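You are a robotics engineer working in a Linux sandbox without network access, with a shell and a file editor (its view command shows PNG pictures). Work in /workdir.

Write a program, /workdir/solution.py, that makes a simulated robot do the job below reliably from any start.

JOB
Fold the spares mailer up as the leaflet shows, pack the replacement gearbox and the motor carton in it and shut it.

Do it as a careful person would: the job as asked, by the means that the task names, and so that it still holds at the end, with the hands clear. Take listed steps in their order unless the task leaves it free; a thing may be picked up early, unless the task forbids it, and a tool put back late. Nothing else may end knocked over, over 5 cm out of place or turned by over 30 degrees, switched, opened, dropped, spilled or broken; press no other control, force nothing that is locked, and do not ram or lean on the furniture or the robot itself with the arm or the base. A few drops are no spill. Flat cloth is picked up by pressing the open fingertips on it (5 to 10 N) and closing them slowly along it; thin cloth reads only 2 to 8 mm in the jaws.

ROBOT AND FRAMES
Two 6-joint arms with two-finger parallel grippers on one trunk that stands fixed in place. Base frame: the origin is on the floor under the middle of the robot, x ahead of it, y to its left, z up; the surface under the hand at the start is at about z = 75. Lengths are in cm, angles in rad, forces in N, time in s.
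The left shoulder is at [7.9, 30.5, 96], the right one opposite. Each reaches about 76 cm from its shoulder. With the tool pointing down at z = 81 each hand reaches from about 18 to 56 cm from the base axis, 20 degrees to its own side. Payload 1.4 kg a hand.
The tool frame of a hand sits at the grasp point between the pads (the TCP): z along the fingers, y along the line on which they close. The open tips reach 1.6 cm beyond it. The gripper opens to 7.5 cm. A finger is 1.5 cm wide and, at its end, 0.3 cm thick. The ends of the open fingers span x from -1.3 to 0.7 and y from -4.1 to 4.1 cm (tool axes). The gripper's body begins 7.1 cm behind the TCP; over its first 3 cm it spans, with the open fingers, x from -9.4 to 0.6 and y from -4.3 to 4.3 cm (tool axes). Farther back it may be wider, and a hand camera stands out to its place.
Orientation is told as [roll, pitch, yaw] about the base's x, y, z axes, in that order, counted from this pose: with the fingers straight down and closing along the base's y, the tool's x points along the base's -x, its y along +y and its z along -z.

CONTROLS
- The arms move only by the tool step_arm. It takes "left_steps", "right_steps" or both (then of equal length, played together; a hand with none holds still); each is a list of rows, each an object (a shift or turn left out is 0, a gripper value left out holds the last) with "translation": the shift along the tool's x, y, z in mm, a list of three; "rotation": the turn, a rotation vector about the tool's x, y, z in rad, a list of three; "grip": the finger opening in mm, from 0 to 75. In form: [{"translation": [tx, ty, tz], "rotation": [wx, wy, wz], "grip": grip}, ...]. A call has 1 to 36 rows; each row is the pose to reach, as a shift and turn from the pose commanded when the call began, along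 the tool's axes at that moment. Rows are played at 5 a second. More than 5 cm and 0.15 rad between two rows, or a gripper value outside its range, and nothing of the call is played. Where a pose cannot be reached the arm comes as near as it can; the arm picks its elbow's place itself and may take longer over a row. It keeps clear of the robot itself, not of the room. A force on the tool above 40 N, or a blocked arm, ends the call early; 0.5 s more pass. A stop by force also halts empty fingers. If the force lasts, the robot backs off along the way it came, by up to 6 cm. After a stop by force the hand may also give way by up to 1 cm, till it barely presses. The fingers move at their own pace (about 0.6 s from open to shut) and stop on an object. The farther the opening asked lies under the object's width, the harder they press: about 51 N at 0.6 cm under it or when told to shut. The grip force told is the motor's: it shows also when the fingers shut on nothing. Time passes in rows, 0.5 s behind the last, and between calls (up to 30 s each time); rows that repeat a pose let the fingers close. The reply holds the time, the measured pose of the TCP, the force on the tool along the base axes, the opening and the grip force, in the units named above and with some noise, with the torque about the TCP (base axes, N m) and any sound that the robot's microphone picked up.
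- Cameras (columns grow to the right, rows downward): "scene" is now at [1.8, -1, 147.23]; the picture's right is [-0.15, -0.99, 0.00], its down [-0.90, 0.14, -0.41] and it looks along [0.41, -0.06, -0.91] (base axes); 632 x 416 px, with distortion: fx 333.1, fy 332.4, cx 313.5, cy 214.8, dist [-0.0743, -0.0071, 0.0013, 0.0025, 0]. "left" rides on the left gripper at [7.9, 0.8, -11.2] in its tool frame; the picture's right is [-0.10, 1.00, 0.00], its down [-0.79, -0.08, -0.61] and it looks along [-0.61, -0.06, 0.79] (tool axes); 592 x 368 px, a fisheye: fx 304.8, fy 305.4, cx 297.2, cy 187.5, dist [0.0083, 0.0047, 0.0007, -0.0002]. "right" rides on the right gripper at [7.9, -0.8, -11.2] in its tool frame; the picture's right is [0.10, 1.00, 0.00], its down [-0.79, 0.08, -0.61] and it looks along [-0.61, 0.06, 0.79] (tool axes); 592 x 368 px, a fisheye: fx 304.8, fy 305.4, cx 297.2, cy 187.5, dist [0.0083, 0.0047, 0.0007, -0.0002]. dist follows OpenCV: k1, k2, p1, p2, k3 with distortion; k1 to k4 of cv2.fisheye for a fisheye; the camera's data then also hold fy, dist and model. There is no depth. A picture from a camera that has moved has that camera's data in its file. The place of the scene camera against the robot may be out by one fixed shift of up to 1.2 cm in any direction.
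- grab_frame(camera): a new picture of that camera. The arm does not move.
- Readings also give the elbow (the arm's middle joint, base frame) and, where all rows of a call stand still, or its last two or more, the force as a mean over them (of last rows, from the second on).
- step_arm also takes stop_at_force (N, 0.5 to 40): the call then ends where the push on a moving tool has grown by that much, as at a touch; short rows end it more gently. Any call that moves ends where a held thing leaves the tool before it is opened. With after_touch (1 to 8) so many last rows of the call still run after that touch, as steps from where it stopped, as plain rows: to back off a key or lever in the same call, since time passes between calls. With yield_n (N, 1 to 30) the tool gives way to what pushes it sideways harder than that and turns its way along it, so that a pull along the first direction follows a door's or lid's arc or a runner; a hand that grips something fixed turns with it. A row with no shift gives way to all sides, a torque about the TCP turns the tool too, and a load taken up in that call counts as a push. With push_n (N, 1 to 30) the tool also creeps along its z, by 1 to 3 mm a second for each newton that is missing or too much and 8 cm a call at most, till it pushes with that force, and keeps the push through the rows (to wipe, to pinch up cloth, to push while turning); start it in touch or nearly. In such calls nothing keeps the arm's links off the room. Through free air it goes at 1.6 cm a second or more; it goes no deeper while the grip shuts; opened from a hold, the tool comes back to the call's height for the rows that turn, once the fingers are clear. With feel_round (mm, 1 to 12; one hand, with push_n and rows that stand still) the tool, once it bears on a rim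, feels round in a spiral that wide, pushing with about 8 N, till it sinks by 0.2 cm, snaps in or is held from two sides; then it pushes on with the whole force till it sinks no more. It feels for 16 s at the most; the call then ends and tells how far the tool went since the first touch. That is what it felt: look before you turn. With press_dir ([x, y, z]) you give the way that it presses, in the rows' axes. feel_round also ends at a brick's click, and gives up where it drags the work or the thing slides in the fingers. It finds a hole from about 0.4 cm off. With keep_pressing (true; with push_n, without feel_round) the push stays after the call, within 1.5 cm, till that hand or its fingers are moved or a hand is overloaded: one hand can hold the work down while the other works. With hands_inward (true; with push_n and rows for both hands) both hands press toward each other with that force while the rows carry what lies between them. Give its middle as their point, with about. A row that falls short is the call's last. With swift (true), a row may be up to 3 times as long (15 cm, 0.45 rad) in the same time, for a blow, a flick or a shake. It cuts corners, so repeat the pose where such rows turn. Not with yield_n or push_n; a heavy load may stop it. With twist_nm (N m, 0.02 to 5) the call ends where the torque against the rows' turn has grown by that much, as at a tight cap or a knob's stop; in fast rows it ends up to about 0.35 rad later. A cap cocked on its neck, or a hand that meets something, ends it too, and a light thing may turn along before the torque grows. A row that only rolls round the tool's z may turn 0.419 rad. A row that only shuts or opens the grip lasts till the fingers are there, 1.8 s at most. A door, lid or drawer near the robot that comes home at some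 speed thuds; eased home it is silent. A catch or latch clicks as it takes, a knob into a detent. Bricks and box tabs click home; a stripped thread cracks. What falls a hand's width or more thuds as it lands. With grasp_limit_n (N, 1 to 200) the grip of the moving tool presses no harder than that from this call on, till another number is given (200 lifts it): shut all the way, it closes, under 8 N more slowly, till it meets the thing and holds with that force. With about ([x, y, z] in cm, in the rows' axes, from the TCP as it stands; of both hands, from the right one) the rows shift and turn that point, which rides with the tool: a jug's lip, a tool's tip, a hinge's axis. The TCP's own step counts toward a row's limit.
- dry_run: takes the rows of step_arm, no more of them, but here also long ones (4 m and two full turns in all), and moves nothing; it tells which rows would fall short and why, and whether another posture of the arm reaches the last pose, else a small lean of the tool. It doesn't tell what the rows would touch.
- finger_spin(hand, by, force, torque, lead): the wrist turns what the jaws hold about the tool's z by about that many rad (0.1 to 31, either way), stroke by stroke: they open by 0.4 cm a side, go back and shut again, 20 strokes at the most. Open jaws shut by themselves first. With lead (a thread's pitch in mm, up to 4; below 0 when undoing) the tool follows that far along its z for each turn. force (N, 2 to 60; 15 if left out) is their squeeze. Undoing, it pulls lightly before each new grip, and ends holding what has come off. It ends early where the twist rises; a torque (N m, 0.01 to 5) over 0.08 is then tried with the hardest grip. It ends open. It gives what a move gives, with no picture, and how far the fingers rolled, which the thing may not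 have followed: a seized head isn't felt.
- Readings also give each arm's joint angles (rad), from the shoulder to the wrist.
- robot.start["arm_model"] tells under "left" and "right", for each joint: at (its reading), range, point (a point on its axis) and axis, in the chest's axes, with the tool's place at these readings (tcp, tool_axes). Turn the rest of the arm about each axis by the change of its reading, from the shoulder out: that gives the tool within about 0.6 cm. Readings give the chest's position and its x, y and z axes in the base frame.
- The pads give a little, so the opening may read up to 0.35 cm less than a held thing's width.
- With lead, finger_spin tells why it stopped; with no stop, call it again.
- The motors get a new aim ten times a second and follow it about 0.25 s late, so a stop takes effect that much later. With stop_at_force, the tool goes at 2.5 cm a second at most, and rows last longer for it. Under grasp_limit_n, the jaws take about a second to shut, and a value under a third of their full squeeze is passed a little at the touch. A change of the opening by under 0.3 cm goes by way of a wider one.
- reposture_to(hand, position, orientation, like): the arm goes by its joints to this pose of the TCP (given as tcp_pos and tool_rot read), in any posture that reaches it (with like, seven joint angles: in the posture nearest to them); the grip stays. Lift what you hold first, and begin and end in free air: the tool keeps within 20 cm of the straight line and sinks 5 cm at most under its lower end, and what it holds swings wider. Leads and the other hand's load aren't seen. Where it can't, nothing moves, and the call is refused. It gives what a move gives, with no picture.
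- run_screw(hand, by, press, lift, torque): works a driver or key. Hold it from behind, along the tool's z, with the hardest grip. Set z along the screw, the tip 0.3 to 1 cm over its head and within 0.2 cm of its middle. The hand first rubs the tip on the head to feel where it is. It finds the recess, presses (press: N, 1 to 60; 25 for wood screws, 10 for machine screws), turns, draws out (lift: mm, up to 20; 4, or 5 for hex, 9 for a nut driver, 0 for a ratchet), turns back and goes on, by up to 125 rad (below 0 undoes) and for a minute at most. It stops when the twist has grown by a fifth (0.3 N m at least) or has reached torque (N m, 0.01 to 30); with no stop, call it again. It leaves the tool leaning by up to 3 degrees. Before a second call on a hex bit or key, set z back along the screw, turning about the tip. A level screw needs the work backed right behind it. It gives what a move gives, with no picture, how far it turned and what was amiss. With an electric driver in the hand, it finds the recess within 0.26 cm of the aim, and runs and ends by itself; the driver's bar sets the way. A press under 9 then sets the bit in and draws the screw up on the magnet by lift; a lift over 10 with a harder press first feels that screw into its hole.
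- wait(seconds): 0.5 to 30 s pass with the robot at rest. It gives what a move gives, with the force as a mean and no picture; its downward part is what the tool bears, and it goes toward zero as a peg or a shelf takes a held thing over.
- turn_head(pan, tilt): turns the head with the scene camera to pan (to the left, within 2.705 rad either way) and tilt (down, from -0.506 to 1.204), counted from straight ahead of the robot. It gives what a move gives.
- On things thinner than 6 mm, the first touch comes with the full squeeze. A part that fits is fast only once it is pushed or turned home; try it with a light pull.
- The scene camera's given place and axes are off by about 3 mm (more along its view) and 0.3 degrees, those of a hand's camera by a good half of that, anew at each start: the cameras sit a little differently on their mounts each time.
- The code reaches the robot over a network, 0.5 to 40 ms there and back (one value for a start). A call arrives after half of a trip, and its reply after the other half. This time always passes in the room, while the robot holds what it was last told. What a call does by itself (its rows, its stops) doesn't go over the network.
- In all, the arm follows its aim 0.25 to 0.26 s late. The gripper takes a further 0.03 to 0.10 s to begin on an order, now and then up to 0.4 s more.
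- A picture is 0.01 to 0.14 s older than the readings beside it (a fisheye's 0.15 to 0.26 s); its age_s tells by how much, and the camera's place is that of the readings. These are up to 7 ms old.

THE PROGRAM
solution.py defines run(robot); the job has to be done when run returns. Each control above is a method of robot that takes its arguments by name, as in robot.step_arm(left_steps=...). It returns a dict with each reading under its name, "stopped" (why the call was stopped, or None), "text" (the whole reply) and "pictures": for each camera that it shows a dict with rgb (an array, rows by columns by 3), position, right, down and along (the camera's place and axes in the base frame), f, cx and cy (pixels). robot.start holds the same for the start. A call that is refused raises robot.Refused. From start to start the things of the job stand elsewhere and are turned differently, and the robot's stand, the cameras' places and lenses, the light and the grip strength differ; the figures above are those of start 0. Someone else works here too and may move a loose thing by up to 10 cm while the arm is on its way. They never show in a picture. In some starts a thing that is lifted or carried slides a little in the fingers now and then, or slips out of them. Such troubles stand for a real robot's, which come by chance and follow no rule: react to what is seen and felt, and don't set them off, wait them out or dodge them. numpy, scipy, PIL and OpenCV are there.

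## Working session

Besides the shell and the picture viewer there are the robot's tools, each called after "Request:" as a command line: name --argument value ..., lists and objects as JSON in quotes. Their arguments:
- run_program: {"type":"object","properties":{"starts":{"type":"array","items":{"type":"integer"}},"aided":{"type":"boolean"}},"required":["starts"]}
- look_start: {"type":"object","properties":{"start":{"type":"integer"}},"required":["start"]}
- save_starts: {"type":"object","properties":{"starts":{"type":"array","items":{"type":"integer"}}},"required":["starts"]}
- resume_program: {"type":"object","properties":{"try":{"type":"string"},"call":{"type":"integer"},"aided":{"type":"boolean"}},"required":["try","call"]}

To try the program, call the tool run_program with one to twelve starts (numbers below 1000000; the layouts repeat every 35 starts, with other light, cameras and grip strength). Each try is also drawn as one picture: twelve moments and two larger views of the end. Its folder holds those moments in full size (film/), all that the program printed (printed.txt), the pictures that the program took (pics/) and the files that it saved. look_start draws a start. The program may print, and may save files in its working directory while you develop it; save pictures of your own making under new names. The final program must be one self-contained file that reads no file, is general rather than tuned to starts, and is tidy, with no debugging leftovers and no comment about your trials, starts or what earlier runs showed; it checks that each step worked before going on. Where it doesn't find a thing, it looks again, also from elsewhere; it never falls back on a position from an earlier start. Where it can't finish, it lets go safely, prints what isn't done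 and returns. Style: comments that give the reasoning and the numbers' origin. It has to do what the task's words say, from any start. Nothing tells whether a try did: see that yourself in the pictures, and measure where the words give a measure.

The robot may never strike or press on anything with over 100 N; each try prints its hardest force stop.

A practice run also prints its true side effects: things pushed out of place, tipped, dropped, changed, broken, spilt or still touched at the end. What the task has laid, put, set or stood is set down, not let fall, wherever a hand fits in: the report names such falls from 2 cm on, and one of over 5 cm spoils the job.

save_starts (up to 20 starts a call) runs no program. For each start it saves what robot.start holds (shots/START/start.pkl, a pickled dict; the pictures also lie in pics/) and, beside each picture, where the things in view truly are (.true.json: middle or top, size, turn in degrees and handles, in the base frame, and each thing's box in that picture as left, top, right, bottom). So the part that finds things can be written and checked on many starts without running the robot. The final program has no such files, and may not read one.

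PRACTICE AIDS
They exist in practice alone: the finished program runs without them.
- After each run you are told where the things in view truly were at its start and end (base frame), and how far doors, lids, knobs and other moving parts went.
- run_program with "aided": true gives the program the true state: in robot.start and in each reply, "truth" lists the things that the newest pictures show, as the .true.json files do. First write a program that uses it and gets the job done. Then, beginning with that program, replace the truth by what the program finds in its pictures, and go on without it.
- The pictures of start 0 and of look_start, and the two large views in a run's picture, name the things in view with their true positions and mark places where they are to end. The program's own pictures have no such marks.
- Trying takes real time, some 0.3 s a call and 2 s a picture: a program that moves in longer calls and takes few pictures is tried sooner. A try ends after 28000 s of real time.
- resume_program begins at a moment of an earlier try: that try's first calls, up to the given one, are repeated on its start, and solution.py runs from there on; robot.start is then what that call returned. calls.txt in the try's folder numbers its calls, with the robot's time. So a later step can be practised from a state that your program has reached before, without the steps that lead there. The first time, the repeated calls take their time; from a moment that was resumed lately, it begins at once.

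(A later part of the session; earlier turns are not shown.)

View /workdir/tmp/m.png

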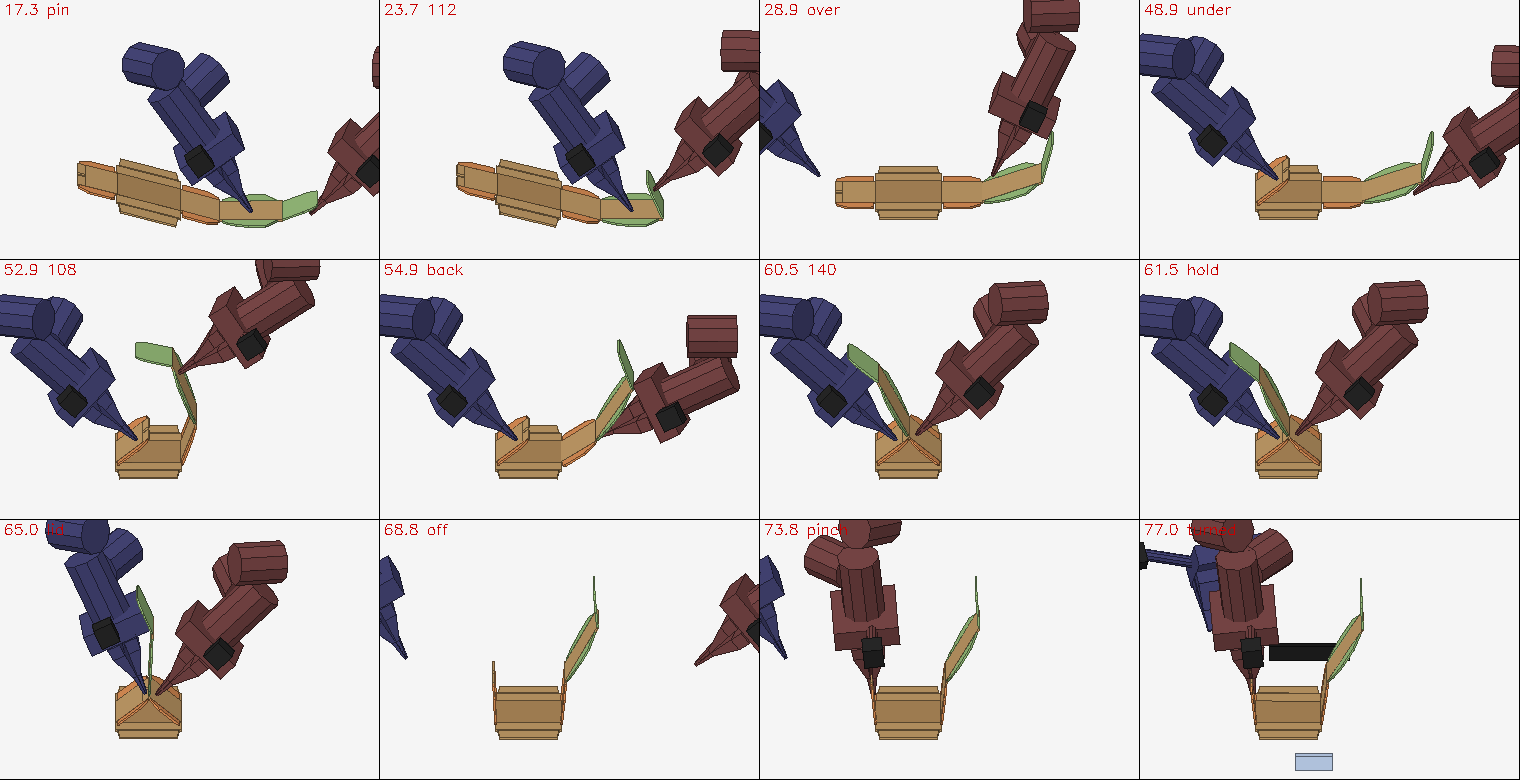

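```bash
cd /workdir && ls -la . src dev tmp | head -120
```

```text
.:
total 80
drwxr-xr-x 10 agent agent  4096 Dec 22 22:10 .
drwxr-xr-x 22 root  root   4096 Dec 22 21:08 ..
drwxr-xr-x  2 agent agent  4096 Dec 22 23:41 __pycache__
drwxr-xr-x  2 agent agent  4096 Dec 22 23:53 dev
drwxr-xr-x  2 agent agent  4096 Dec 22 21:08 pics
drwxr-xr-x 40 agent agent  4096 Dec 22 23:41 runs
drwxr-xr-x 37 agent agent  4096 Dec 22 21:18 shots
-rw-r--r--  1 agent agent 30024 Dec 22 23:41 solution.py
drwxr-xr-x  2 agent agent  4096 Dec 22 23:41 src
drwxr-xr-x  3 agent agent  4096 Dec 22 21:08 start0
drwxr-xr-x  2 agent agent  4096 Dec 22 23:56 tmp

dev:
total 148
drwxr-xr-x  2 agent agent  4096 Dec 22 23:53 .
drwxr-xr-x 10 agent agent  4096 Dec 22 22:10 ..
-rw-r--r--  1 agent agent   333 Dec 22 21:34 cal24.py
-rw-r--r--  1 agent agent  2748 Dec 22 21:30 cam0.py
-rw-r--r--  1 agent agent  1109 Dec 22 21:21 e1.py
-rw-r--r--  1 agent agent   500 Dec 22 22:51 e10.py
-rw-r--r--  1 agent agent   359 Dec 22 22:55 e11.py
-rw-r--r--  1 agent agent   416 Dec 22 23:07 e12.py
-rw-r--r--  1 agent agent  1103 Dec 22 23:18 e13.py
-rw-r--r--  1 agent agent   849 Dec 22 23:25 e14.py
-rw-r--r--  1 agent agent   549 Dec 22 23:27 e15.py
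-rw-r--r--  1 agent agent   505 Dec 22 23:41 e16.py
-rw-r--r--  1 agent agent  1475 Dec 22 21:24 e2.py
-rw-r--r--  1 agent agent  1890 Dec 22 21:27 e3.py
-rw-r--r--  1 agent agent  1117 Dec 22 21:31 e4.py
-rw-r--r--  1 agent agent   668 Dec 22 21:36 e5.py
-rw-r--r--  1 agent agent  1077 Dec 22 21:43 e6.py
-rw-r--r--  1 agent agent   841 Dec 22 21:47 e7.py
-rw-r--r--  1 agent agent  1605 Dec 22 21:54 e8.py
-rw-r--r--  1 agent agent  1514 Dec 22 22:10 e9.py
-rwxr-xr-x  1 agent agent   176 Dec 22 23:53 f.sh
-rw-r--r--  1 agent agent  5805 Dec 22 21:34 fit0.py
-rw-r--r--  1 agent agent   872 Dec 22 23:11 h.py
-rwxr-xr-x  1 agent agent   183 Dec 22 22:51 last.sh
-rw-r--r--  1 agent agent  4526 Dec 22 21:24 lib0.py
-rwxr-xr-x  1 agent agent   109 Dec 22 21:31 mk.sh
-rwxr-xr-x  1 agent agent   144 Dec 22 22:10 mk2.sh
-rwxr-xr-x  1 agent agent   799 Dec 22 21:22 mont.py
-rw-r--r--  1 agent agent  3343 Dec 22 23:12 real.py
-rw-r--r--  1 agent agent 14319 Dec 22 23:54 rep.py
-rwxr-xr-x  1 agent agent   388 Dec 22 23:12 st.py
-rw-r--r--  1 agent agent   302 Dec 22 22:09 te.py

src:
total 40
drwxr-xr-x  2 agent agent  4096 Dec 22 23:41 .
drwxr-xr-x 10 agent agent  4096 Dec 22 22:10 ..
-rw-r--r--  1 agent agent 10366 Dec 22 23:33 p1.py
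-rw-r--r--  1 agent agent 18432 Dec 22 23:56 p3.py

tmp:
total 22116
drwxr-xr-x  2 agent agent    4096 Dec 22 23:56 .
drwxr-xr-x 10 agent agent    4096 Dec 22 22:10 ..
-rw-r--r--  1 agent agent   39649 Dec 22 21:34 007_start24.pkl
-rw-r--r--  1 agent agent   39649 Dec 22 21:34 007_start25.pkl
-rw-r--r--  1 agent agent     281 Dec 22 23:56 a.py
-rw-r--r--  1 agent agent 1052386 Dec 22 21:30 avg.png
-rw-r--r--  1 agent agent     530 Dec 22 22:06 b.py
-rw-r--r--  1 agent agent     194 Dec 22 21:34 c.py
-rw-r--r--  1 agent agent     889 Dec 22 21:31 f.py
-rw-r--r--  1 agent agent     603 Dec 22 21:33 f2.py
-rw-r--r--  1 agent agent    2053 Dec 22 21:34 f3.py
-rw-r--r--  1 agent agent  826539 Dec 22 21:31 f_002_right.png
-rw-r--r--  1 agent agent  746538 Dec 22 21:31 f_003_left.png
-rw-r--r--  1 agent agent  705361 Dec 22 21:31 f_005_left.png
-rw-r--r--  1 agent agent  747217 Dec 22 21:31 f_008_right.png
-rw-r--r--  1 agent agent  809037 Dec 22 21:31 f_013_right.png
-rw-r--r--  1 agent agent  747730 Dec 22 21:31 f_014_left.png
-rw-r--r--  1 agent agent  813558 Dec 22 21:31 f_025_right.png
-rw-r--r--  1 agent agent     997 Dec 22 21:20 geo.py
-rw-r--r--  1 agent agent 3412859 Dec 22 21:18 grid0.png
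-rw-r--r--  1 agent agent 3449090 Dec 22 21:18 grid1.png
-rw-r--r--  1 agent agent 3451629 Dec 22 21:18 grid2.png
-rw-r--r--  1 agent agent 3008338 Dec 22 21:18 grid3.png
-rw-r--r--  1 agent agent    1139 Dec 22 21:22 k.py
-rw-r--r--  1 agent agent     652 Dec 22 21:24 k2.py
-rw-r--r--  1 agent agent  231536 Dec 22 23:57 m.png
-rw-r--r--  1 agent agent  186587 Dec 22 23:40 m2.png
-rw-r--r--  1 agent agent   12214 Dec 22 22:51 p3_old.py
-rw-r--r--  1 agent agent   13401 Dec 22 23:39 p3_v2.py
-rw-r--r--  1 agent agent     858 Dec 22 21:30 r.py
-rw-r--r--  1 agent agent 2250266 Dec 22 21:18 s0.png
-rw-r--r--  1 agent agent    1188 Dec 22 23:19 state.py
-rw-r--r--  1 agent agent     278 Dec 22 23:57 t.py
-rw-r--r--  1 agent agent     378 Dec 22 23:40 t2.py
-rw-r--r--  1 agent agent     375 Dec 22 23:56 t3.py
```

```bash
cd /workdir && cat src/p1.py
```

```text
"""Fold a roll-end mailer, pack the gearbox and the motor carton in it and shut it.

Lengths are in cm and in the base frame unless said otherwise.
"""
import cv2
import numpy as np
from scipy.spatial.transform import Rotation

TABLE = 75.0                        # height of the table top, from the task
UP = np.array([0.0, 0.0, 1.0])
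HANDS = ("left", "right")
SIGN = {"left": 1, "right": -1}     # the side of the base's y axis that an arm is on
OTHER = {"left": "right", "right": "left"}


class Failed(Exception):
    """A step could not be done; the text says which."""


def unit(v):
    v = np.asarray(v, float)
    return v / np.linalg.norm(v, axis=-1, keepdims=True)


def turn(vector):
    """The matrix of a rotation vector."""
    return cv2.Rodrigues(np.asarray(vector, float))[0]


def turn_of(matrix):
    """The rotation vector of a matrix."""
    return Rotation.from_matrix(matrix).as_rotvec()


def about_z(angle):
    return turn([0, 0, angle])


def wrap(angle, period=2 * np.pi):
    return (angle + period / 2) % period - period / 2


def cosd(degrees):
    return np.cos(np.radians(degrees))


def sind(degrees):
    return np.sin(np.radians(degrees))


# ------------------------------------------------------------------------------------ arms

# Link lengths and joint ranges are those of robot.start["arm_model"].
SHOULDER = np.array([6.0, 30.0, 96.0])
SHOULDER_OFFSET, UPPER_ARM, FOREARM, ELBOW_OFFSET, WRIST_LINK = 2.0, 26.4, 24.5, 6.0, 7.4
WRIST_IN_TOOL = np.array([-4.4, 0.0, -16.63])
JOINT_LOW = np.array([-2.58, -1.536, 0.035, -1.536, 0.035, -2.059])
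JOINT_HIGH = np.array([3.019, 2.059, 3.054, 1.536, 3.106, 2.059])
STIFFNESS = np.array([80, 80, 80, 10, 10, 10]) * 100.0   # N cm/rad: joint torque over joint lag
TOOL_DOWN = np.diag([-1.0, 1.0, -1.0])
CAMERA_IN_TOOL = np.array([7.9, 0.0, -11.2])
PLATE = (18.5, 87.5)                # a hand camera must be ahead of this x or above this z (by dry_run)
TIP = np.array([0.0, 0.0, 1.3])     # where the shut fingertips touch, in the tool frame


def forward(hand, q):
    """The fingertips' place and the tool's axes, and each joint's place and axis."""
    s = SIGN[hand]
    shoulder = SHOULDER * [1, s, 1]
    plane = about_z(-s * q[0])
    pivot = shoulder + plane[:, 0] * SHOULDER_OFFSET
    elbow = pivot + plane @ turn([0, q[1], 0]) @ [0, 0, UPPER_ARM]
    fore = plane @ turn([0, q[1] + q[2] - np.pi / 2, 0])
    knuckle = elbow + fore @ [FOREARM, 0, ELBOW_OFFSET]
    link = fore @ turn([0, q[3] - np.pi / 2, 0])
    wrist = knuckle - link[:, 2] * WRIST_LINK
    flange = link @ turn([s * (q[4] - np.pi / 2), 0, 0])
    axes = flange @ about_z(s * q[5]) @ TOOL_DOWN
    places = np.array([shoulder, pivot, elbow, knuckle, wrist, wrist])
    spins = np.array([-s * UP, plane[:, 1], plane[:, 1], plane[:, 1], s * link[:, 0], s * flange[:, 2]])
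    return wrist + axes @ (TIP - WRIST_IN_TOOL), axes, places, spins


def inverse(hand, tip, axes):
    """The joint angles for a pose, and the room (rad) left to the nearest limit."""
    s = SIGN[hand]
    wrist = tip + axes @ (WRIST_IN_TOOL - TIP) - SHOULDER * [1, s, 1]
    bearing = np.arctan2(wrist[1], wrist[0])
    local = about_z(-bearing) @ axes @ TOOL_DOWN
    pitch = np.arctan2(local[0, 2], local[2, 2])
    roll = -np.arcsin(np.clip(local[1, 2], -1, 1))
    spin = np.arctan2(local[1, 0], local[1, 1])
    out = np.hypot(wrist[0], wrist[1]) - SHOULDER_OFFSET + WRIST_LINK * np.sin(pitch)
    up = wrist[2] + WRIST_LINK * np.cos(pitch)
    fore, span = np.hypot(FOREARM, ELBOW_OFFSET), np.hypot(out, up)
    bend = np.arccos(np.clip((span ** 2 - UPPER_ARM ** 2 - fore ** 2) / (2 * UPPER_ARM * fore), -1, 1))
    lift = np.arctan2(out, up) - np.arctan2(fore * np.sin(bend), UPPER_ARM + fore * np.cos(bend))
    elbow = bend + np.arctan2(ELBOW_OFFSET, FOREARM)
    q = np.array([-s * bearing, lift, elbow, pitch + np.pi - lift - elbow, np.pi / 2 + s * roll, s * spin])
    return q, min((q - JOINT_LOW).min(), (JOINT_HIGH - q).min(), (UPPER_ARM + fore - span) / 10)


class Pose:
    """The point between the fingertips, the tool's axes, the opening and the force (N) to exert."""

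    def __init__(self, tip, axes, grip=0.0, force=(0, 0, 0)):
        self.tip, self.axes, self.grip, self.force = np.asarray(tip, float), axes, grip, np.asarray(force, float)

    def shifted(self, by):
        return Pose(self.tip + by, self.axes, self.grip, self.force)

    def raised(self, by):
        return self.shifted(by * UP)

    def backed(self, by):
        """Drawn back along the fingers."""
        return self.shifted(-by * self.axes[:, 2])

    def gripping(self, grip):
        return Pose(self.tip, self.axes, grip, self.force)

    def pushing(self, force):
        return Pose(self.tip, self.axes, self.grip, force * np.ones(3))

    def toward(self, other, share):
        swing = turn(share * turn_of(other.axes @ self.axes.T))
        return Pose(self.tip + share * (other.tip - self.tip), swing @ self.axes, other.grip,
                    self.force + share * (other.force - self.force))


class Arms:
    """Moves the hands to true poses; `error(hand, q)` tells how the truth differs from the readings."""

    def __init__(self, robot, error):
        self.robot, self.error, self.reply = robot, error, robot.start
        self.sent = {hand: self.reading(hand) for hand in HANDS}
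        self.aim = {hand: self.pose(hand) for hand in HANDS}

    def joints(self, hand):
        return np.delete(np.array(self.reply[hand + "_joint angles"], float), 2)  # the third is a dummy

    def width(self, hand):
        return self.reply[hand + "_width"]

    def reading(self, hand):
        axes = Rotation.from_euler("xyz", self.reply[hand + "_tool_rot"]).as_matrix() @ TOOL_DOWN
        return Pose(self.reply[hand + "_tcp_pos"] + axes @ TIP, axes, self.width(hand))

    def pose(self, hand):
        """Where the hand truly is."""
        read, off = self.reading(hand), self.error(hand, self.joints(hand))
        return Pose(read.tip + off[:3], turn(off[3:]) @ read.axes, read.grip)

    def order(self, hand, pose):
        """The pose to command so that the hand truly comes to `pose`."""
        asked = pose
        for _ in range(2):
            off = self.error(hand, inverse(hand, asked.tip, asked.axes)[0])
            asked = Pose(pose.tip - off[:3], turn(-off[3:]) @ pose.axes, pose.grip)
        if pose.force.any():
            # The joints are springs: lead each by the torque that the force asks of it.
            q = inverse(hand, asked.tip, asked.axes)[0]
            tip, _, places, spins = forward(hand, q)
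            lead = np.cross(spins, tip - places) @ pose.force / STIFFNESS
            asked = Pose(*forward(hand, q + lead)[:2], pose.grip)
        return asked

    def exerted(self, hand):
        """The force at the fingertips, from how far the joints lag; friction blurs each lag alike."""
        q, sent = self.joints(hand), self.sent[hand]
        tip, _, places, spins = forward(hand, q)
        lag = inverse(hand, sent.tip, sent.axes)[0] - q
        return np.linalg.lstsq(np.cross(spins, tip - places) / STIFFNESS[:, None], lag, rcond=None)[0]

    def room(self, hand, pose):
        """How far a pose is from the joints' ends (rad) and from the robot's own plate (dm)."""
        asked = self.order(hand, pose)
        camera = asked.tip + asked.axes @ (CAMERA_IN_TOOL - TIP)
        plate = min(max(camera[0] - PLATE[0], camera[2] - PLATE[1]), asked.tip[0] - PLATE[0] + 1.5) / 10
        return min(inverse(hand, asked.tip, asked.axes)[1], plate)

    def move(self, paths, speed=20.0, settle=0, **options):
        """Take each hand named in `paths` through its poses at `speed` cm/s, in step with the other."""
        paths = {hand: [path] if isinstance(path, Pose) else list(path) for hand, path in paths.items()}
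        rows = {hand: [self.aim[hand]] for hand in paths}
        for leg in range(max(map(len, paths.values()))):
            ends = {hand: (rows[hand][-1], path[min(leg, len(path) - 1)]) for hand, path in paths.items()}
            # Five rows are played a second, and a row may turn by 0.15 rad at most.
            asked = [(self.order(hand, a), self.order(hand, b)) for hand, (a, b) in ends.items()]
            count = int(np.ceil(max(max(np.linalg.norm(b.tip - a.tip) / (speed / 5),
                                        np.linalg.norm(turn_of(b.axes @ a.axes.T)) / 0.125, 1)
                                    for a, b in asked)))
            for a, b in ends.values():
                if b.tip[2] < TABLE + 0.8:      # land at 2.5 cm/s, or the touch is a blow
                    count = max(count, int(np.ceil((a.tip[2] - b.tip[2]) / 0.51)))
            for hand, (a, b) in ends.items():
                rows[hand] += [a.toward(b, (k + 1) / count) for k in range(count)]
        rows = {hand: poses[1:] + poses[-1:] * settle for hand, poses in rows.items()}
        for first in range(0, len(next(iter(rows.values()))), 36):
            self._play({hand: poses[first:first + 36] for hand, poses in rows.items()}, options)
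        return self.reply

    def wait(self, seconds):
        self.reply = self.robot.wait(seconds=seconds)

    def _play(self, rows, options):
        steps, orders = {}, {}
        for hand, poses in rows.items():
            origin = self.sent[hand]
            orders[hand] = [self.order(hand, pose) for pose in poses]
            steps[hand + "_steps"] = [
                {"translation": (10 * (origin.axes.T @ (p.tip - p.axes @ TIP - origin.tip) + TIP)).tolist(),
                 "rotation": turn_of(origin.axes.T @ p.axes).tolist(),
                 "grip": float(np.clip(10 * p.grip, 0, 75))} for p in orders[hand]]
        self.reply = self.robot.step_arm(**steps, **options)
        for hand in rows:
            self.sent[hand], self.aim[hand] = orders[hand][-1], rows[hand][-1]
        if self.reply["stopped"] or "out of reach" in self.reply["text"]:
            aim = dict(self.aim)
            for hand in HANDS if self.reply["stopped"] else rows:      # a stop slackens both arms
                self.sent[hand], self.aim[hand] = self.reading(hand), self.pose(hand).gripping(aim[hand].grip)
            if "left the tool" not in self.reply["text"]:
                raise Failed("a move was cut short")
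            self.move(aim, 10, 1)   # the jaws closed further, as they do when card gives way
```

```bash
cd /workdir && cat src/p3.py
```

```text
# ------------------------------------------------------------------------------------ the job

class Side:
    """Poses for one hand, told along the mailer's edges from the middle of its base.

    u runs toward the hand's own side, v toward the robot and z up from the table, so the
    same numbers serve both hands.
    """

    def __init__(self, hand, place):
        axes = about_z(wrap(place[2], np.pi / 2))
        self.origin = np.array([place[0], place[1], TABLE])
        self.u, self.v = SIGN[hand] * axes[:, 1], -axes[:, 0]

    def lean(self, out=0.0, back=0.0, spin=0.0):
        """At rest the fingers point down and close along u, with the camera toward the robot.

        In degrees: `spin` turns the camera toward the hand's own side, then the wrist leans
        `back` toward the robot and `out` to its own side.
        """
        plane = sind(out) * self.u + cosd(out) * UP
        across = cosd(out) * self.u - sind(out) * UP
        along = -(cosd(back) * plane + sind(back) * self.v)
        camera = cosd(spin) * (cosd(back) * self.v - sind(back) * plane) + sind(spin) * across
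        return np.column_stack([camera, np.cross(along, camera), along])

    def __call__(self, u, v, z, out=0.0, back=0.0, grip=0.0, spin=0.0):
        return Pose(self.origin + u * self.u + v * self.v + z * UP, self.lean(out, back, spin), grip)


class Crease:
    """A crease through `point`, whose flap points along `flat` at 0 degrees and along `square` at 90."""

    def __init__(self, point, flat, square):
        self.point, self.flat, self.square = point, flat, square

    def along(self, angle):
        return cosd(angle) * self.flat + sind(angle) * self.square

    def at(self, angle, radius):
        return self.point + radius * self.along(angle)

    def polar(self, point):
        a, b = (point - self.point) @ self.flat, (point - self.point) @ self.square
        return (np.degrees(np.arctan2(b, a)) + 90) % 360 - 90, np.hypot(a, b)


def between(table, value):
    """The rest of a table's row where its first column has `value`."""
    table = np.array(table, float)
    return [np.interp(value, table[:, 0], column) for column in table[:, 1:].T]


class Job:
    def __init__(self, arms, eyes):
        self.arms, self.eyes, self.move = arms, eyes, arms.move

    def side(self, hand):
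        return Side(hand, self.eyes.place)

    def lid_hand(self):
        return "left" if np.cos(self.eyes.place[2]) > 0 else "right"

    def press(self, pin, force=15):
        return [pin.raised(1.5), pin, pin.pushing(-force * UP)]

    def lift_off(self, hand, by=2):
        pose = self.arms.aim[hand].pushing(0)
        return [pose, pose.raised(by)]

    def crank(self, hand, crease, way, force, inward=0.0, step=20):
        """Push a flap round its crease, each step from where the finger has got to; gives the angle.

        `way` lists angles up to the goal, each with the finger's radius and the hand's lean there.
        The flap gives way at about `force`.
        """
        side, goal = self.side(hand), way[-1][0]
        for _ in range(int(240 / step)):
            angle, reach = crease.polar(self.arms.pose(hand).tip)
            push = self.arms.exerted(hand) @ crease.along(angle + 90)
            note(f'  crank {angle:.0f} {reach:.1f} {push:.1f}', 2)
            if angle > goal - 3 or push > 1.5 * force + 3:
                break
            push = np.clip(push, 0.4 * force, 1.4 * force)
            path = []
            for a in np.linspace(angle, min(angle + step, goal), 3)[1:]:
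                radius, *lean = between(way, a)
                path.append(Pose(crease.at(a, reach + np.clip(1.5 * (radius - reach), -0.9, 0.9)), side.lean(*lean), 0,
                                 push * crease.along(a + 90) - inward * min(push, force) * crease.along(a)))
            self.move({hand: path}, 15)
        return angle

    def uncrank(self, hand, crease, way, rest):
        """The poses that let a flap spring back to `rest` behind the finger."""
        angle, reach = crease.polar(self.arms.pose(hand).tip)
        return [Pose(crease.at(a, reach), self.side(hand).lean(*between(way, a)[1:]))
                for a in np.linspace(angle, rest, 6)[1:]]

    def start_crease(self, work, hinge, length, v, lift, goal):
        """Bend a flat flap by friction on its edge; `lift` is the force that bends its crease."""
        w, hold = self.side(work), OTHER[work]
        pin, edge = self.arms.aim[hold], w(hinge + length + 0.1, v, 0)
        crease = Crease(w(hinge, v, 0).tip, w.u, UP)
        beside = edge.shifted(w.u)
        butt = 6.5
        self.move({work: beside.raised(1.5)}, settle=1)
        self.move({work: [beside, beside.pushing(-4 * UP), edge.pushing(-4 * UP - 3 * w.u), edge.pushing(-4 * UP - (butt + 1) * w.u)],
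                   hold: [pin] * 3 + [pin.pushing(pin.force + butt / 2 * w.u)]}, 8); note('butt')
        for _ in range(7):
            angle, reach = crease.polar(self.arms.pose(work).tip)
            if angle > goal - 3 or reach < length - 1.8:
                break
            a = min(angle + 14, goal + 30 / length)
            self.move({work: Pose(crease.at(a, reach), edge.axes, 0, lift * crease.along(a + 90) - butt * crease.along(a))}, 6); note('  lift', 2)
        note('lift')
        self.move({work: [Pose(crease.at(angle - 12, reach), edge.axes, 0, -3 * w.u), Pose(crease.at(angle - 20, reach + 0.3), edge.axes), w(hinge + length + 1.5, v, 3, 10)], hold: pin}, 10); note('let go')

    def get_under(self, work, edge, v, back=10):
        w = self.side(work)
        self.move({work: [w(edge + 1.5, v, 1.5, 45, back), w(edge + 1, v, 0.5, 45, back), w(edge - 1.3, v, 0.5, 45, back)]}, 10); note('under')

    def front_wall(self):
        hold = self.lid_hand()
        work = OTHER[hold]
        w, h = self.side(work), self.side(hold)
        self.move({work: [w(2, 0, 8, 15, 10)] + self.press(w(0, 0, 0.3, 15, 10)), hold: h(27, 0, 6)})
        self.start_crease(hold, 4.65, 20.2, 0, 1.2, 38)
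        self.move({work: self.lift_off(work) + [w(-15, 1.5, 3.5, 35, 10)], hold: [h(26.5, 1.5, 1.5, 45, 10), h(26, 1.5, 0.6, 45, 10), h(23.3, 1.5, 0.6, 45, 10)]})
        self.move({work: self.press(w(-15, 1.5, 0.4, 35, 10), 13)}); note('pin')
        crease, way = Crease(h(19.5, 1.5, 0).tip, h.u, UP), [(30, 4, 45, 10), (112, 4, 48, 10)]
        self.crank(hold, crease, way, 4.2, 0.1); note('112')
        self.move({hold: self.uncrank(hold, crease, way, 35) + [h(26, 2, 4, 45, 10), h(25, 2, 11, 30, 10)]})
        self.move({work: self.lift_off(work, 4) + [w(0, 2.5, 8, 45, 10), w(13, 2.5, 3, 45, 10)], hold: [h(25, 2, 11, 30, 10)] * 2 + [h(16, 2.5, 11, 25, 10), h(12, 2.5, 3, 25, 10)]}); note('over')
        self.move({hold: self.press(h(12, 2.5, 0.4, 25, 10), 4)}); note('tilt')
        self.get_under(work, 10.5, 2.5)
        self.move({hold: self.lift_off(hold, 5) + [h(3, 2.5, 4, 45, 10)] + self.press(h(2, 2.5, 0.3, 45, 10))}); note('pin')
        crease = Crease(w(4.65, 2.5, 0).tip, w.u, UP)
        self.crank(work, crease, [(30, 4.6, 45, 10), (146, 4.6, 48, 10)], 6.5, 0.1); note('140')
        self.move({work: self.bearing(work, -14 * UP - 5.5 * w.u)}, 8); note('hold')

    def bearing(self, hand, force, lean=None):
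        """The pose that exerts `force` where the fingertips are now."""
        return Pose(self.arms.pose(hand).tip, self.arms.aim[hand].axes if lean is None else lean, self.arms.aim[hand].grip, force)

    def back_wall(self):
        work = self.lid_hand()
        hold = OTHER[work]
        w, h = self.side(work), self.side(hold)
        self.move({work: self.lift_off(work) + [w(10, 2.5, 11, 45, 10), w(25, 2, 11, 55, 10), w(24, 2, 1.2, 55, 10), w(18, 2, 0.7, 55, 10)]}); note('under')
        crease = Crease(w(4.65, 2, 0).tip, w.u, UP)
        leans = [(20, 13, 55, 10), (50, 12, 62, 10), (90, 12, 55, 10)]
        self.crank(work, crease, leans, 2, 0, 20); note('108')
        self.move({work: self.uncrank(work, crease, leans, 30) + [w(12, 2, 2.2, 62, 10), w(8.8, 2, 1.8, 62, 10)]}); note('back')
        leans = [(30, 4.8, 62, 10), (90, 4.8, 60, 10), (146, 4.7, 45, 10)]
        self.crank(work, crease, leans, 7.5); note('140')
        self.move({work: self.bearing(work, -15 * UP - 9 * w.u), hold: self.bearing(hold, -8 * UP - 6 * h.u)}, 8); note('hold')
        self.arms.wait(20)
        self.move({hold: self.bearing(hold, -8 * UP - 6 * h.u, h.lean(22, 10))}, 8, settle=10); note('lid')
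        front = Crease(h(4.65, 2.5, 0).tip, h.u, UP)
        self.move({work: self.uncrank(work, crease, leans, 70) + [w(16, 2, 3, 62, 10), w(24, 4, 8, 50, 10)],
                   hold: self.uncrank(hold, front, [(90, 0, 48, 10), (140, 0, 30, 10)], 70) + [h(11, 2.5, 5, 45, 10), h(18, 4, 9, 30, 10)]}, 10); note('off')

    def hold_front(self, hand, lean=3.0, grip=0.0):
        """The pose that pinches the front wall when that faces the robot."""
        return self.side(hand)(3.5, 4.65 + 3.8 * sind(lean), 3.8, 28, lean, grip, 90)

    def face_robot(self):
        hand = self.lid_hand()
        h = self.side(hand)
        grasp = h(-5.05, 3.5, 3.8, -6, 28, 3.5)
        self.move({hand: [h(24, 8, 18, 20, 10), h(12, 12, 24, 0, 25), h(-5, 8, 18, 0, 30), grasp.backed(5), grasp]})
        self.move({hand: grasp.gripping(0)}, settle=1); note('pinch')
        self.carry(hand, [41.5, 0, -np.pi / 2])
        return hand

    def carry(self, hand, goal):
        grasp, place = self.arms.aim[hand], self.eyes.place
        centre, shift = np.array([*place[:2], TABLE]), np.array([*(goal[:2] - place[:2]), 0])
        swing = wrap(goal[2] - place[2])
        self.move({hand: [Pose(centre + k * shift + about_z(k * swing) @ (grasp.tip - centre), about_z(k * swing) @ grasp.axes) for k in np.linspace(0, 1, 5)[1:]]}, settle=2); note('turned')

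    def ears(self, work):
        hold = OTHER[work]
        w = self.side(work)
        self.move({hold: self.hold_front(hold).pushing(-12 * UP)}, 8)
        self.move({work: [w(20, 0, 10, 30, 20), w(17, -7.5, 2, 45, 25)]}); note('pin')
        for end, leans in ((-1, [(45, 3.2, 45, 25, 0), (90, 3.2, 45, 25, -20), (136, 3.1, 42, 30, -38)]),
                           (1, [(0, 3.1, 30, 42, 0), (45, 3.1, 30, 35, 0), (90, 3.1, 35, 25, 0), (115, 3.1, 35, 15, 15), (135, 3.1, 35, 5, 35)])):
            crease = Crease(w(8.49, end * 4.75, 1.7).tip, w.u, -end * w.v)
            self.move({work: [w(15, end * 7, 1.8, *leans[0][2:4]), Pose(crease.at(-35, 3.3), w.lean(*leans[0][2:])), Pose(crease.at(10, 3.2), w.lean(*leans[0][2:]))]})
            self.crank(work, crease, leans, 1.6 if end < 0 else 2.2, 0.25, 30); self.arms.wait(10); note('ear')
            self.move({work: self.uncrank(work, crease, leans, 70) + [w(15, end * 1, 2, 30, 35)]}); note('out')
        self.move({work: [w(20, 2, 4, 45, 15), w(24, 1.5, 1.5, 55, 15)]})

    def trace(self, hand, poses, most, speed=12):
        """Follow poses against a resistance: each is led by the force that the last one needed."""
        for pose in poses:
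            force = self.arms.exerted(hand)
            self.move({hand: pose.pushing(force * min(0.85, most / max(np.linalg.norm(force), 0.1)))}, speed); note('  trace', 2)

    def side_wall(self, work):
        hold = OTHER[work]
        w, h = self.side(work), self.side(hold)
        held = self.arms.aim[hold]
        tilt, pivot = turn(np.radians(7) * np.cross(w.u, UP)), h(8.83, 0, 0).tip
        self.move({hold: [held.pushing(0), Pose(pivot + tilt @ (held.tip - pivot), tilt @ held.axes)]}, 8); note('tilt')
        self.move({work: [w(22.5, 1.5, 0.6, 55, 15), w(19, 1.5, 0.6, 55, 15)]}, 10); note('under')
        self.move({hold: [held.pushing(0), held]}, 8); note('down')

        def rolling(wall, bend, out, grip, back=30, v=0.3):
            """The inner fingertip on the inner wall, 4 cm from the roll."""
            u = 8.83 + 6.3 * cosd(wall) + 3.8 * cosd(wall + bend) + 0.3 * sind(wall + bend)
            z = 6.3 * sind(wall) + 3.8 * sind(wall + bend) - 0.3 * cosd(wall + bend)
            return w(u + grip / 2 * cosd(out), v, z - grip / 2 * sind(out), out, back, grip)
        self.move({work: [rolling(20, 0, 55, 0, 15, 1.5), rolling(40, 5, 55, 0, 15, 1.5), rolling(60, 10, 50, 0, 20, 1), rolling(78, 15, 40, 0), rolling(88, 25, 30, 0)]}, 12); note('up')
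        self.trace(work, [rolling(92, 45, 25, 6.5), rolling(93, 70, 22, 6.5), rolling(92, 90, 20, 6.5), rolling(90, 108, 20, 5.5),
                          rolling(90, 125, 10, 4.2), rolling(90, 140, 3, 3.2), w(7.9, 0.3, 2.5, 0, 30, 2.4)], 5)
        z = self.arms.pose(work).tip[2] - TABLE
        self.move({work: [w(8, 0.3, z + 0.1, 0, 30, 2), w(8.4, 0.3, z + 0.3, 0, 30, 0.95)]}, 5, settle=3); note('close')
        for force in (6, 12, 18):
            if "click" in self.arms.reply["text"]:
                break
            self.move({work: w(8.4, 0.3, z - 0.3, 0, 30, 0.9).pushing(-force * UP)}, 5, settle=3); note('down')
        self.move({work: self.bearing(work, (0, 0, 0))}, 8); note('slack')
        self.move({work: w(8.4, 0.3, z, 0, 30, 3.5)}, 5, settle=3); note('open')
        self.move({work: [w(8.4, 0.3, z, 0, 30, 3.5).backed(6), w(17, 3, 10, 30, 20, 3.5)]}); note('off')

    def wing(self, work):
        w = self.side(work)
        slope = self.eyes.angle["back wall"] + self.eyes.angle["lid"]
        along, normal = sind(slope) * UP - cosd(slope) * w.v, cosd(slope) * UP + sind(slope) * w.v
        root = w(7.7, -5.3, 5.8).tip + 5 * along
        at = lambda out, ahead, *lean: Pose(root + out * w.u + ahead * normal, w.lean(*lean))
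        self.move({work: [at(8, 0, 55, 15), at(7, -3, 55, 15), at(3.2, -2.5, 55, 15)]}); note('behind')
        for p in [at(3.2, 1.5, 55, 20), at(2.7, 3.5, 55, 25), at(1.3, 4.3, 55, 30), at(0, 4, 50, 35), at(-1.5, 2.8, 45, 45), at(-2.7, 1, 40, 55), at(-2.9, 0, 40, 55)]:
            self.trace(work, [p], 2); note('wing')
        self.arms.wait(12)
        self.move({work: [at(-1.5, 3, 45, 45), at(1.5, 4, 50, 35), at(6, 5, 50, 25), w(20, 3, 12, 30, 20)]}); note('out')

    def let_go(self, hand):
        grasp = self.arms.aim[hand].pushing(0)
        self.move({hand: grasp}, 8)
        self.move({hand: grasp.gripping(3.5)}, settle=1)
        self.move({hand: grasp.gripping(3.5).backed(6)})

    def change_hands(self, hand):
        other = OTHER[hand]
        self.let_go(other)
        grasp = self.hold_front(hand, 5, 3.5)
        self.move({other: self.side(other)(18, 4, 11, 30, 20), hand: grasp.backed(6)})
        self.move({hand: grasp}, 12)
        self.move({hand: grasp.gripping(0)}, settle=1); note('pinch')

    def lower_lid(self):
        rear = self.lid_hand()
        fore = OTHER[rear]
        a, b = self.side(rear), self.side(fore)
        lid, way = Crease(a(4.65, 0, 5.85).tip, a.u, UP), [(100, 5.5, 55, 10), (148, 5.5, 35, 10)]
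        stop = b(5.2, 0, 3.7, 58, 10)
        self.move({rear: [a(18, 0, 12, 45, 10), a(11, 0, 8, 58, 10)], fore: [b(12, 0, 8, 45, 10), b(7, 0, 3.7, 58, 10)]})
        self.move({rear: Pose(lid.at(60, 5.5), a.lean(58, 10)), fore: stop}, 10); note('behind')
        self.move({rear: Pose(lid.at(95, 5.2), a.lean(55, 10), 0, -1.5 * a.u), fore: stop.shifted(-0.4 * b.u).pushing(-2 * b.u)}, 10); note('up')
        self.crank(rear, lid, way, 3, 0.35); note('148')
        self.move({fore: [stop, b(13, 0, 3, 58, 10)], rear: self.bearing(rear, -3.5 * UP - 0.5 * a.u)})
        self.move({rear: Pose(lid.at(174, 5.3), a.lean(25, 10), 0, -6 * UP), fore: b(14, 0, 13, 40, 10)}, 10); note('shut')
        self.arms.wait(15)
        self.move({rear: self.uncrank(rear, lid, way, 115) + [a(8, 0, 8, 50, 10), a(6, 0, 4.5, 50, 10)]}); note('free')

    def tuck(self):
        rear = self.lid_hand()
        fore = OTHER[rear]
        a, b = self.side(rear), self.side(fore)

        def on_flap(lid, bend, out, force, radius=3.2):
            along, normal = cosd(lid - bend) * b.u + sind(lid - bend) * UP, -sind(lid - bend) * b.u + cosd(lid - bend) * UP
            return b(-4.8 + 8.97 * cosd(lid), 0, 5.95 + 8.97 * sind(lid), out, 10).shifted(radius * along + 0.3 * normal).pushing(-force * (cosd(lid) * b.u + sind(lid) * UP))
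        back = a(5.1, 0, 4.5, 50, 10)
        self.move({fore: on_flap(48, 52, 35, 0).raised(1.5), rear: back}); note('over')
        for lid, bend, out, force in ((45, 62, 35, 1), (44, 80, 45, 2.5), (44, 100, 55, 4), (44, 120, 55, 5), (34, 118, 50, 5), (25, 110, 45, 4.5)):
            self.move({fore: on_flap(lid, bend, out, force), rear: back.pushing(-force * cosd(lid) * a.u)}, 6); note('bend')
        self.move({fore: [b(4.5, 0, 6.7, 45, 10).pushing(-1 * UP), b(7, 0, 6.7, 45, 10)], rear: back}, 6); note('let go')
        self.move({fore: [b(7, 0, 13, 30, 10), b(1.5, 0, 13, 15, 10)]})
        self.move({fore: [b(2.2, 0, 8.5, 15, 10).pushing(-3 * UP), b(2.6, 0, 6.2, 15, 10).pushing(-5 * UP), b(2.6, 0, 6.2, 15, 10).pushing(-10 * UP)], rear: [back, back, back.shifted(3 * a.u)]}, 6); note('shut')
        self.arms.wait(3)
        self.move({fore: self.lift_off(fore, 5)}); note('off')

    def swing(self, goal):
        """Slide the flat blank toward the place `goal` with a fingertip of each hand."""
        place = self.eyes.place
        swing = np.clip(1.35 * wrap(goal[2] - place[2]), -1.3, 1.3)
        middle = lambda p: np.array([p[0], p[1], TABLE + 0.3]) + about_z(p[2]) @ [0, 1, 0]
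        start, end = middle(place), middle([goal[0], goal[1], place[2] + swing])
        paths = {}
        for hand in HANDS:
            def on_blank(k):
                tip = start + k * (end - start) + about_z((k - 0.5) * swing) @ [0, 10.5 * SIGN[hand], 0]
                poses = [Pose(tip, Side(hand, [0, 0, 0])(0, 0, 0, out, back).axes) for out, back in ((0, 10), (0, 0), (5, 15), (10, 20), (15, 30))]
                return next((p for p in poses if self.arms.room(hand, p) > 0.1), poses[0])
            path = [on_blank(k) for k in np.linspace(0, 1, 5)]
            drag = lambda a, b: DRAG * unit(b.tip - a.tip) - PRESS * UP
            paths[hand] = [path[0].raised(5), path[0].raised(1.5), path[0], path[0].pushing(-PRESS * UP)], [b.pushing(drag(a, b)) for a, b in zip(path, path[1:])]
        for k, speed in enumerate((15, 4)):
            self.move({hand: paths[hand][k] for hand in HANDS}, speed); note('swing')
        self.move({hand: [self.arms.pose(hand).gripping(0).pushing(-2 * UP), self.arms.pose(hand).gripping(0).raised(4)] for hand in HANDS})
        note('swing')
PRESS, DRAG = 8, 4
```

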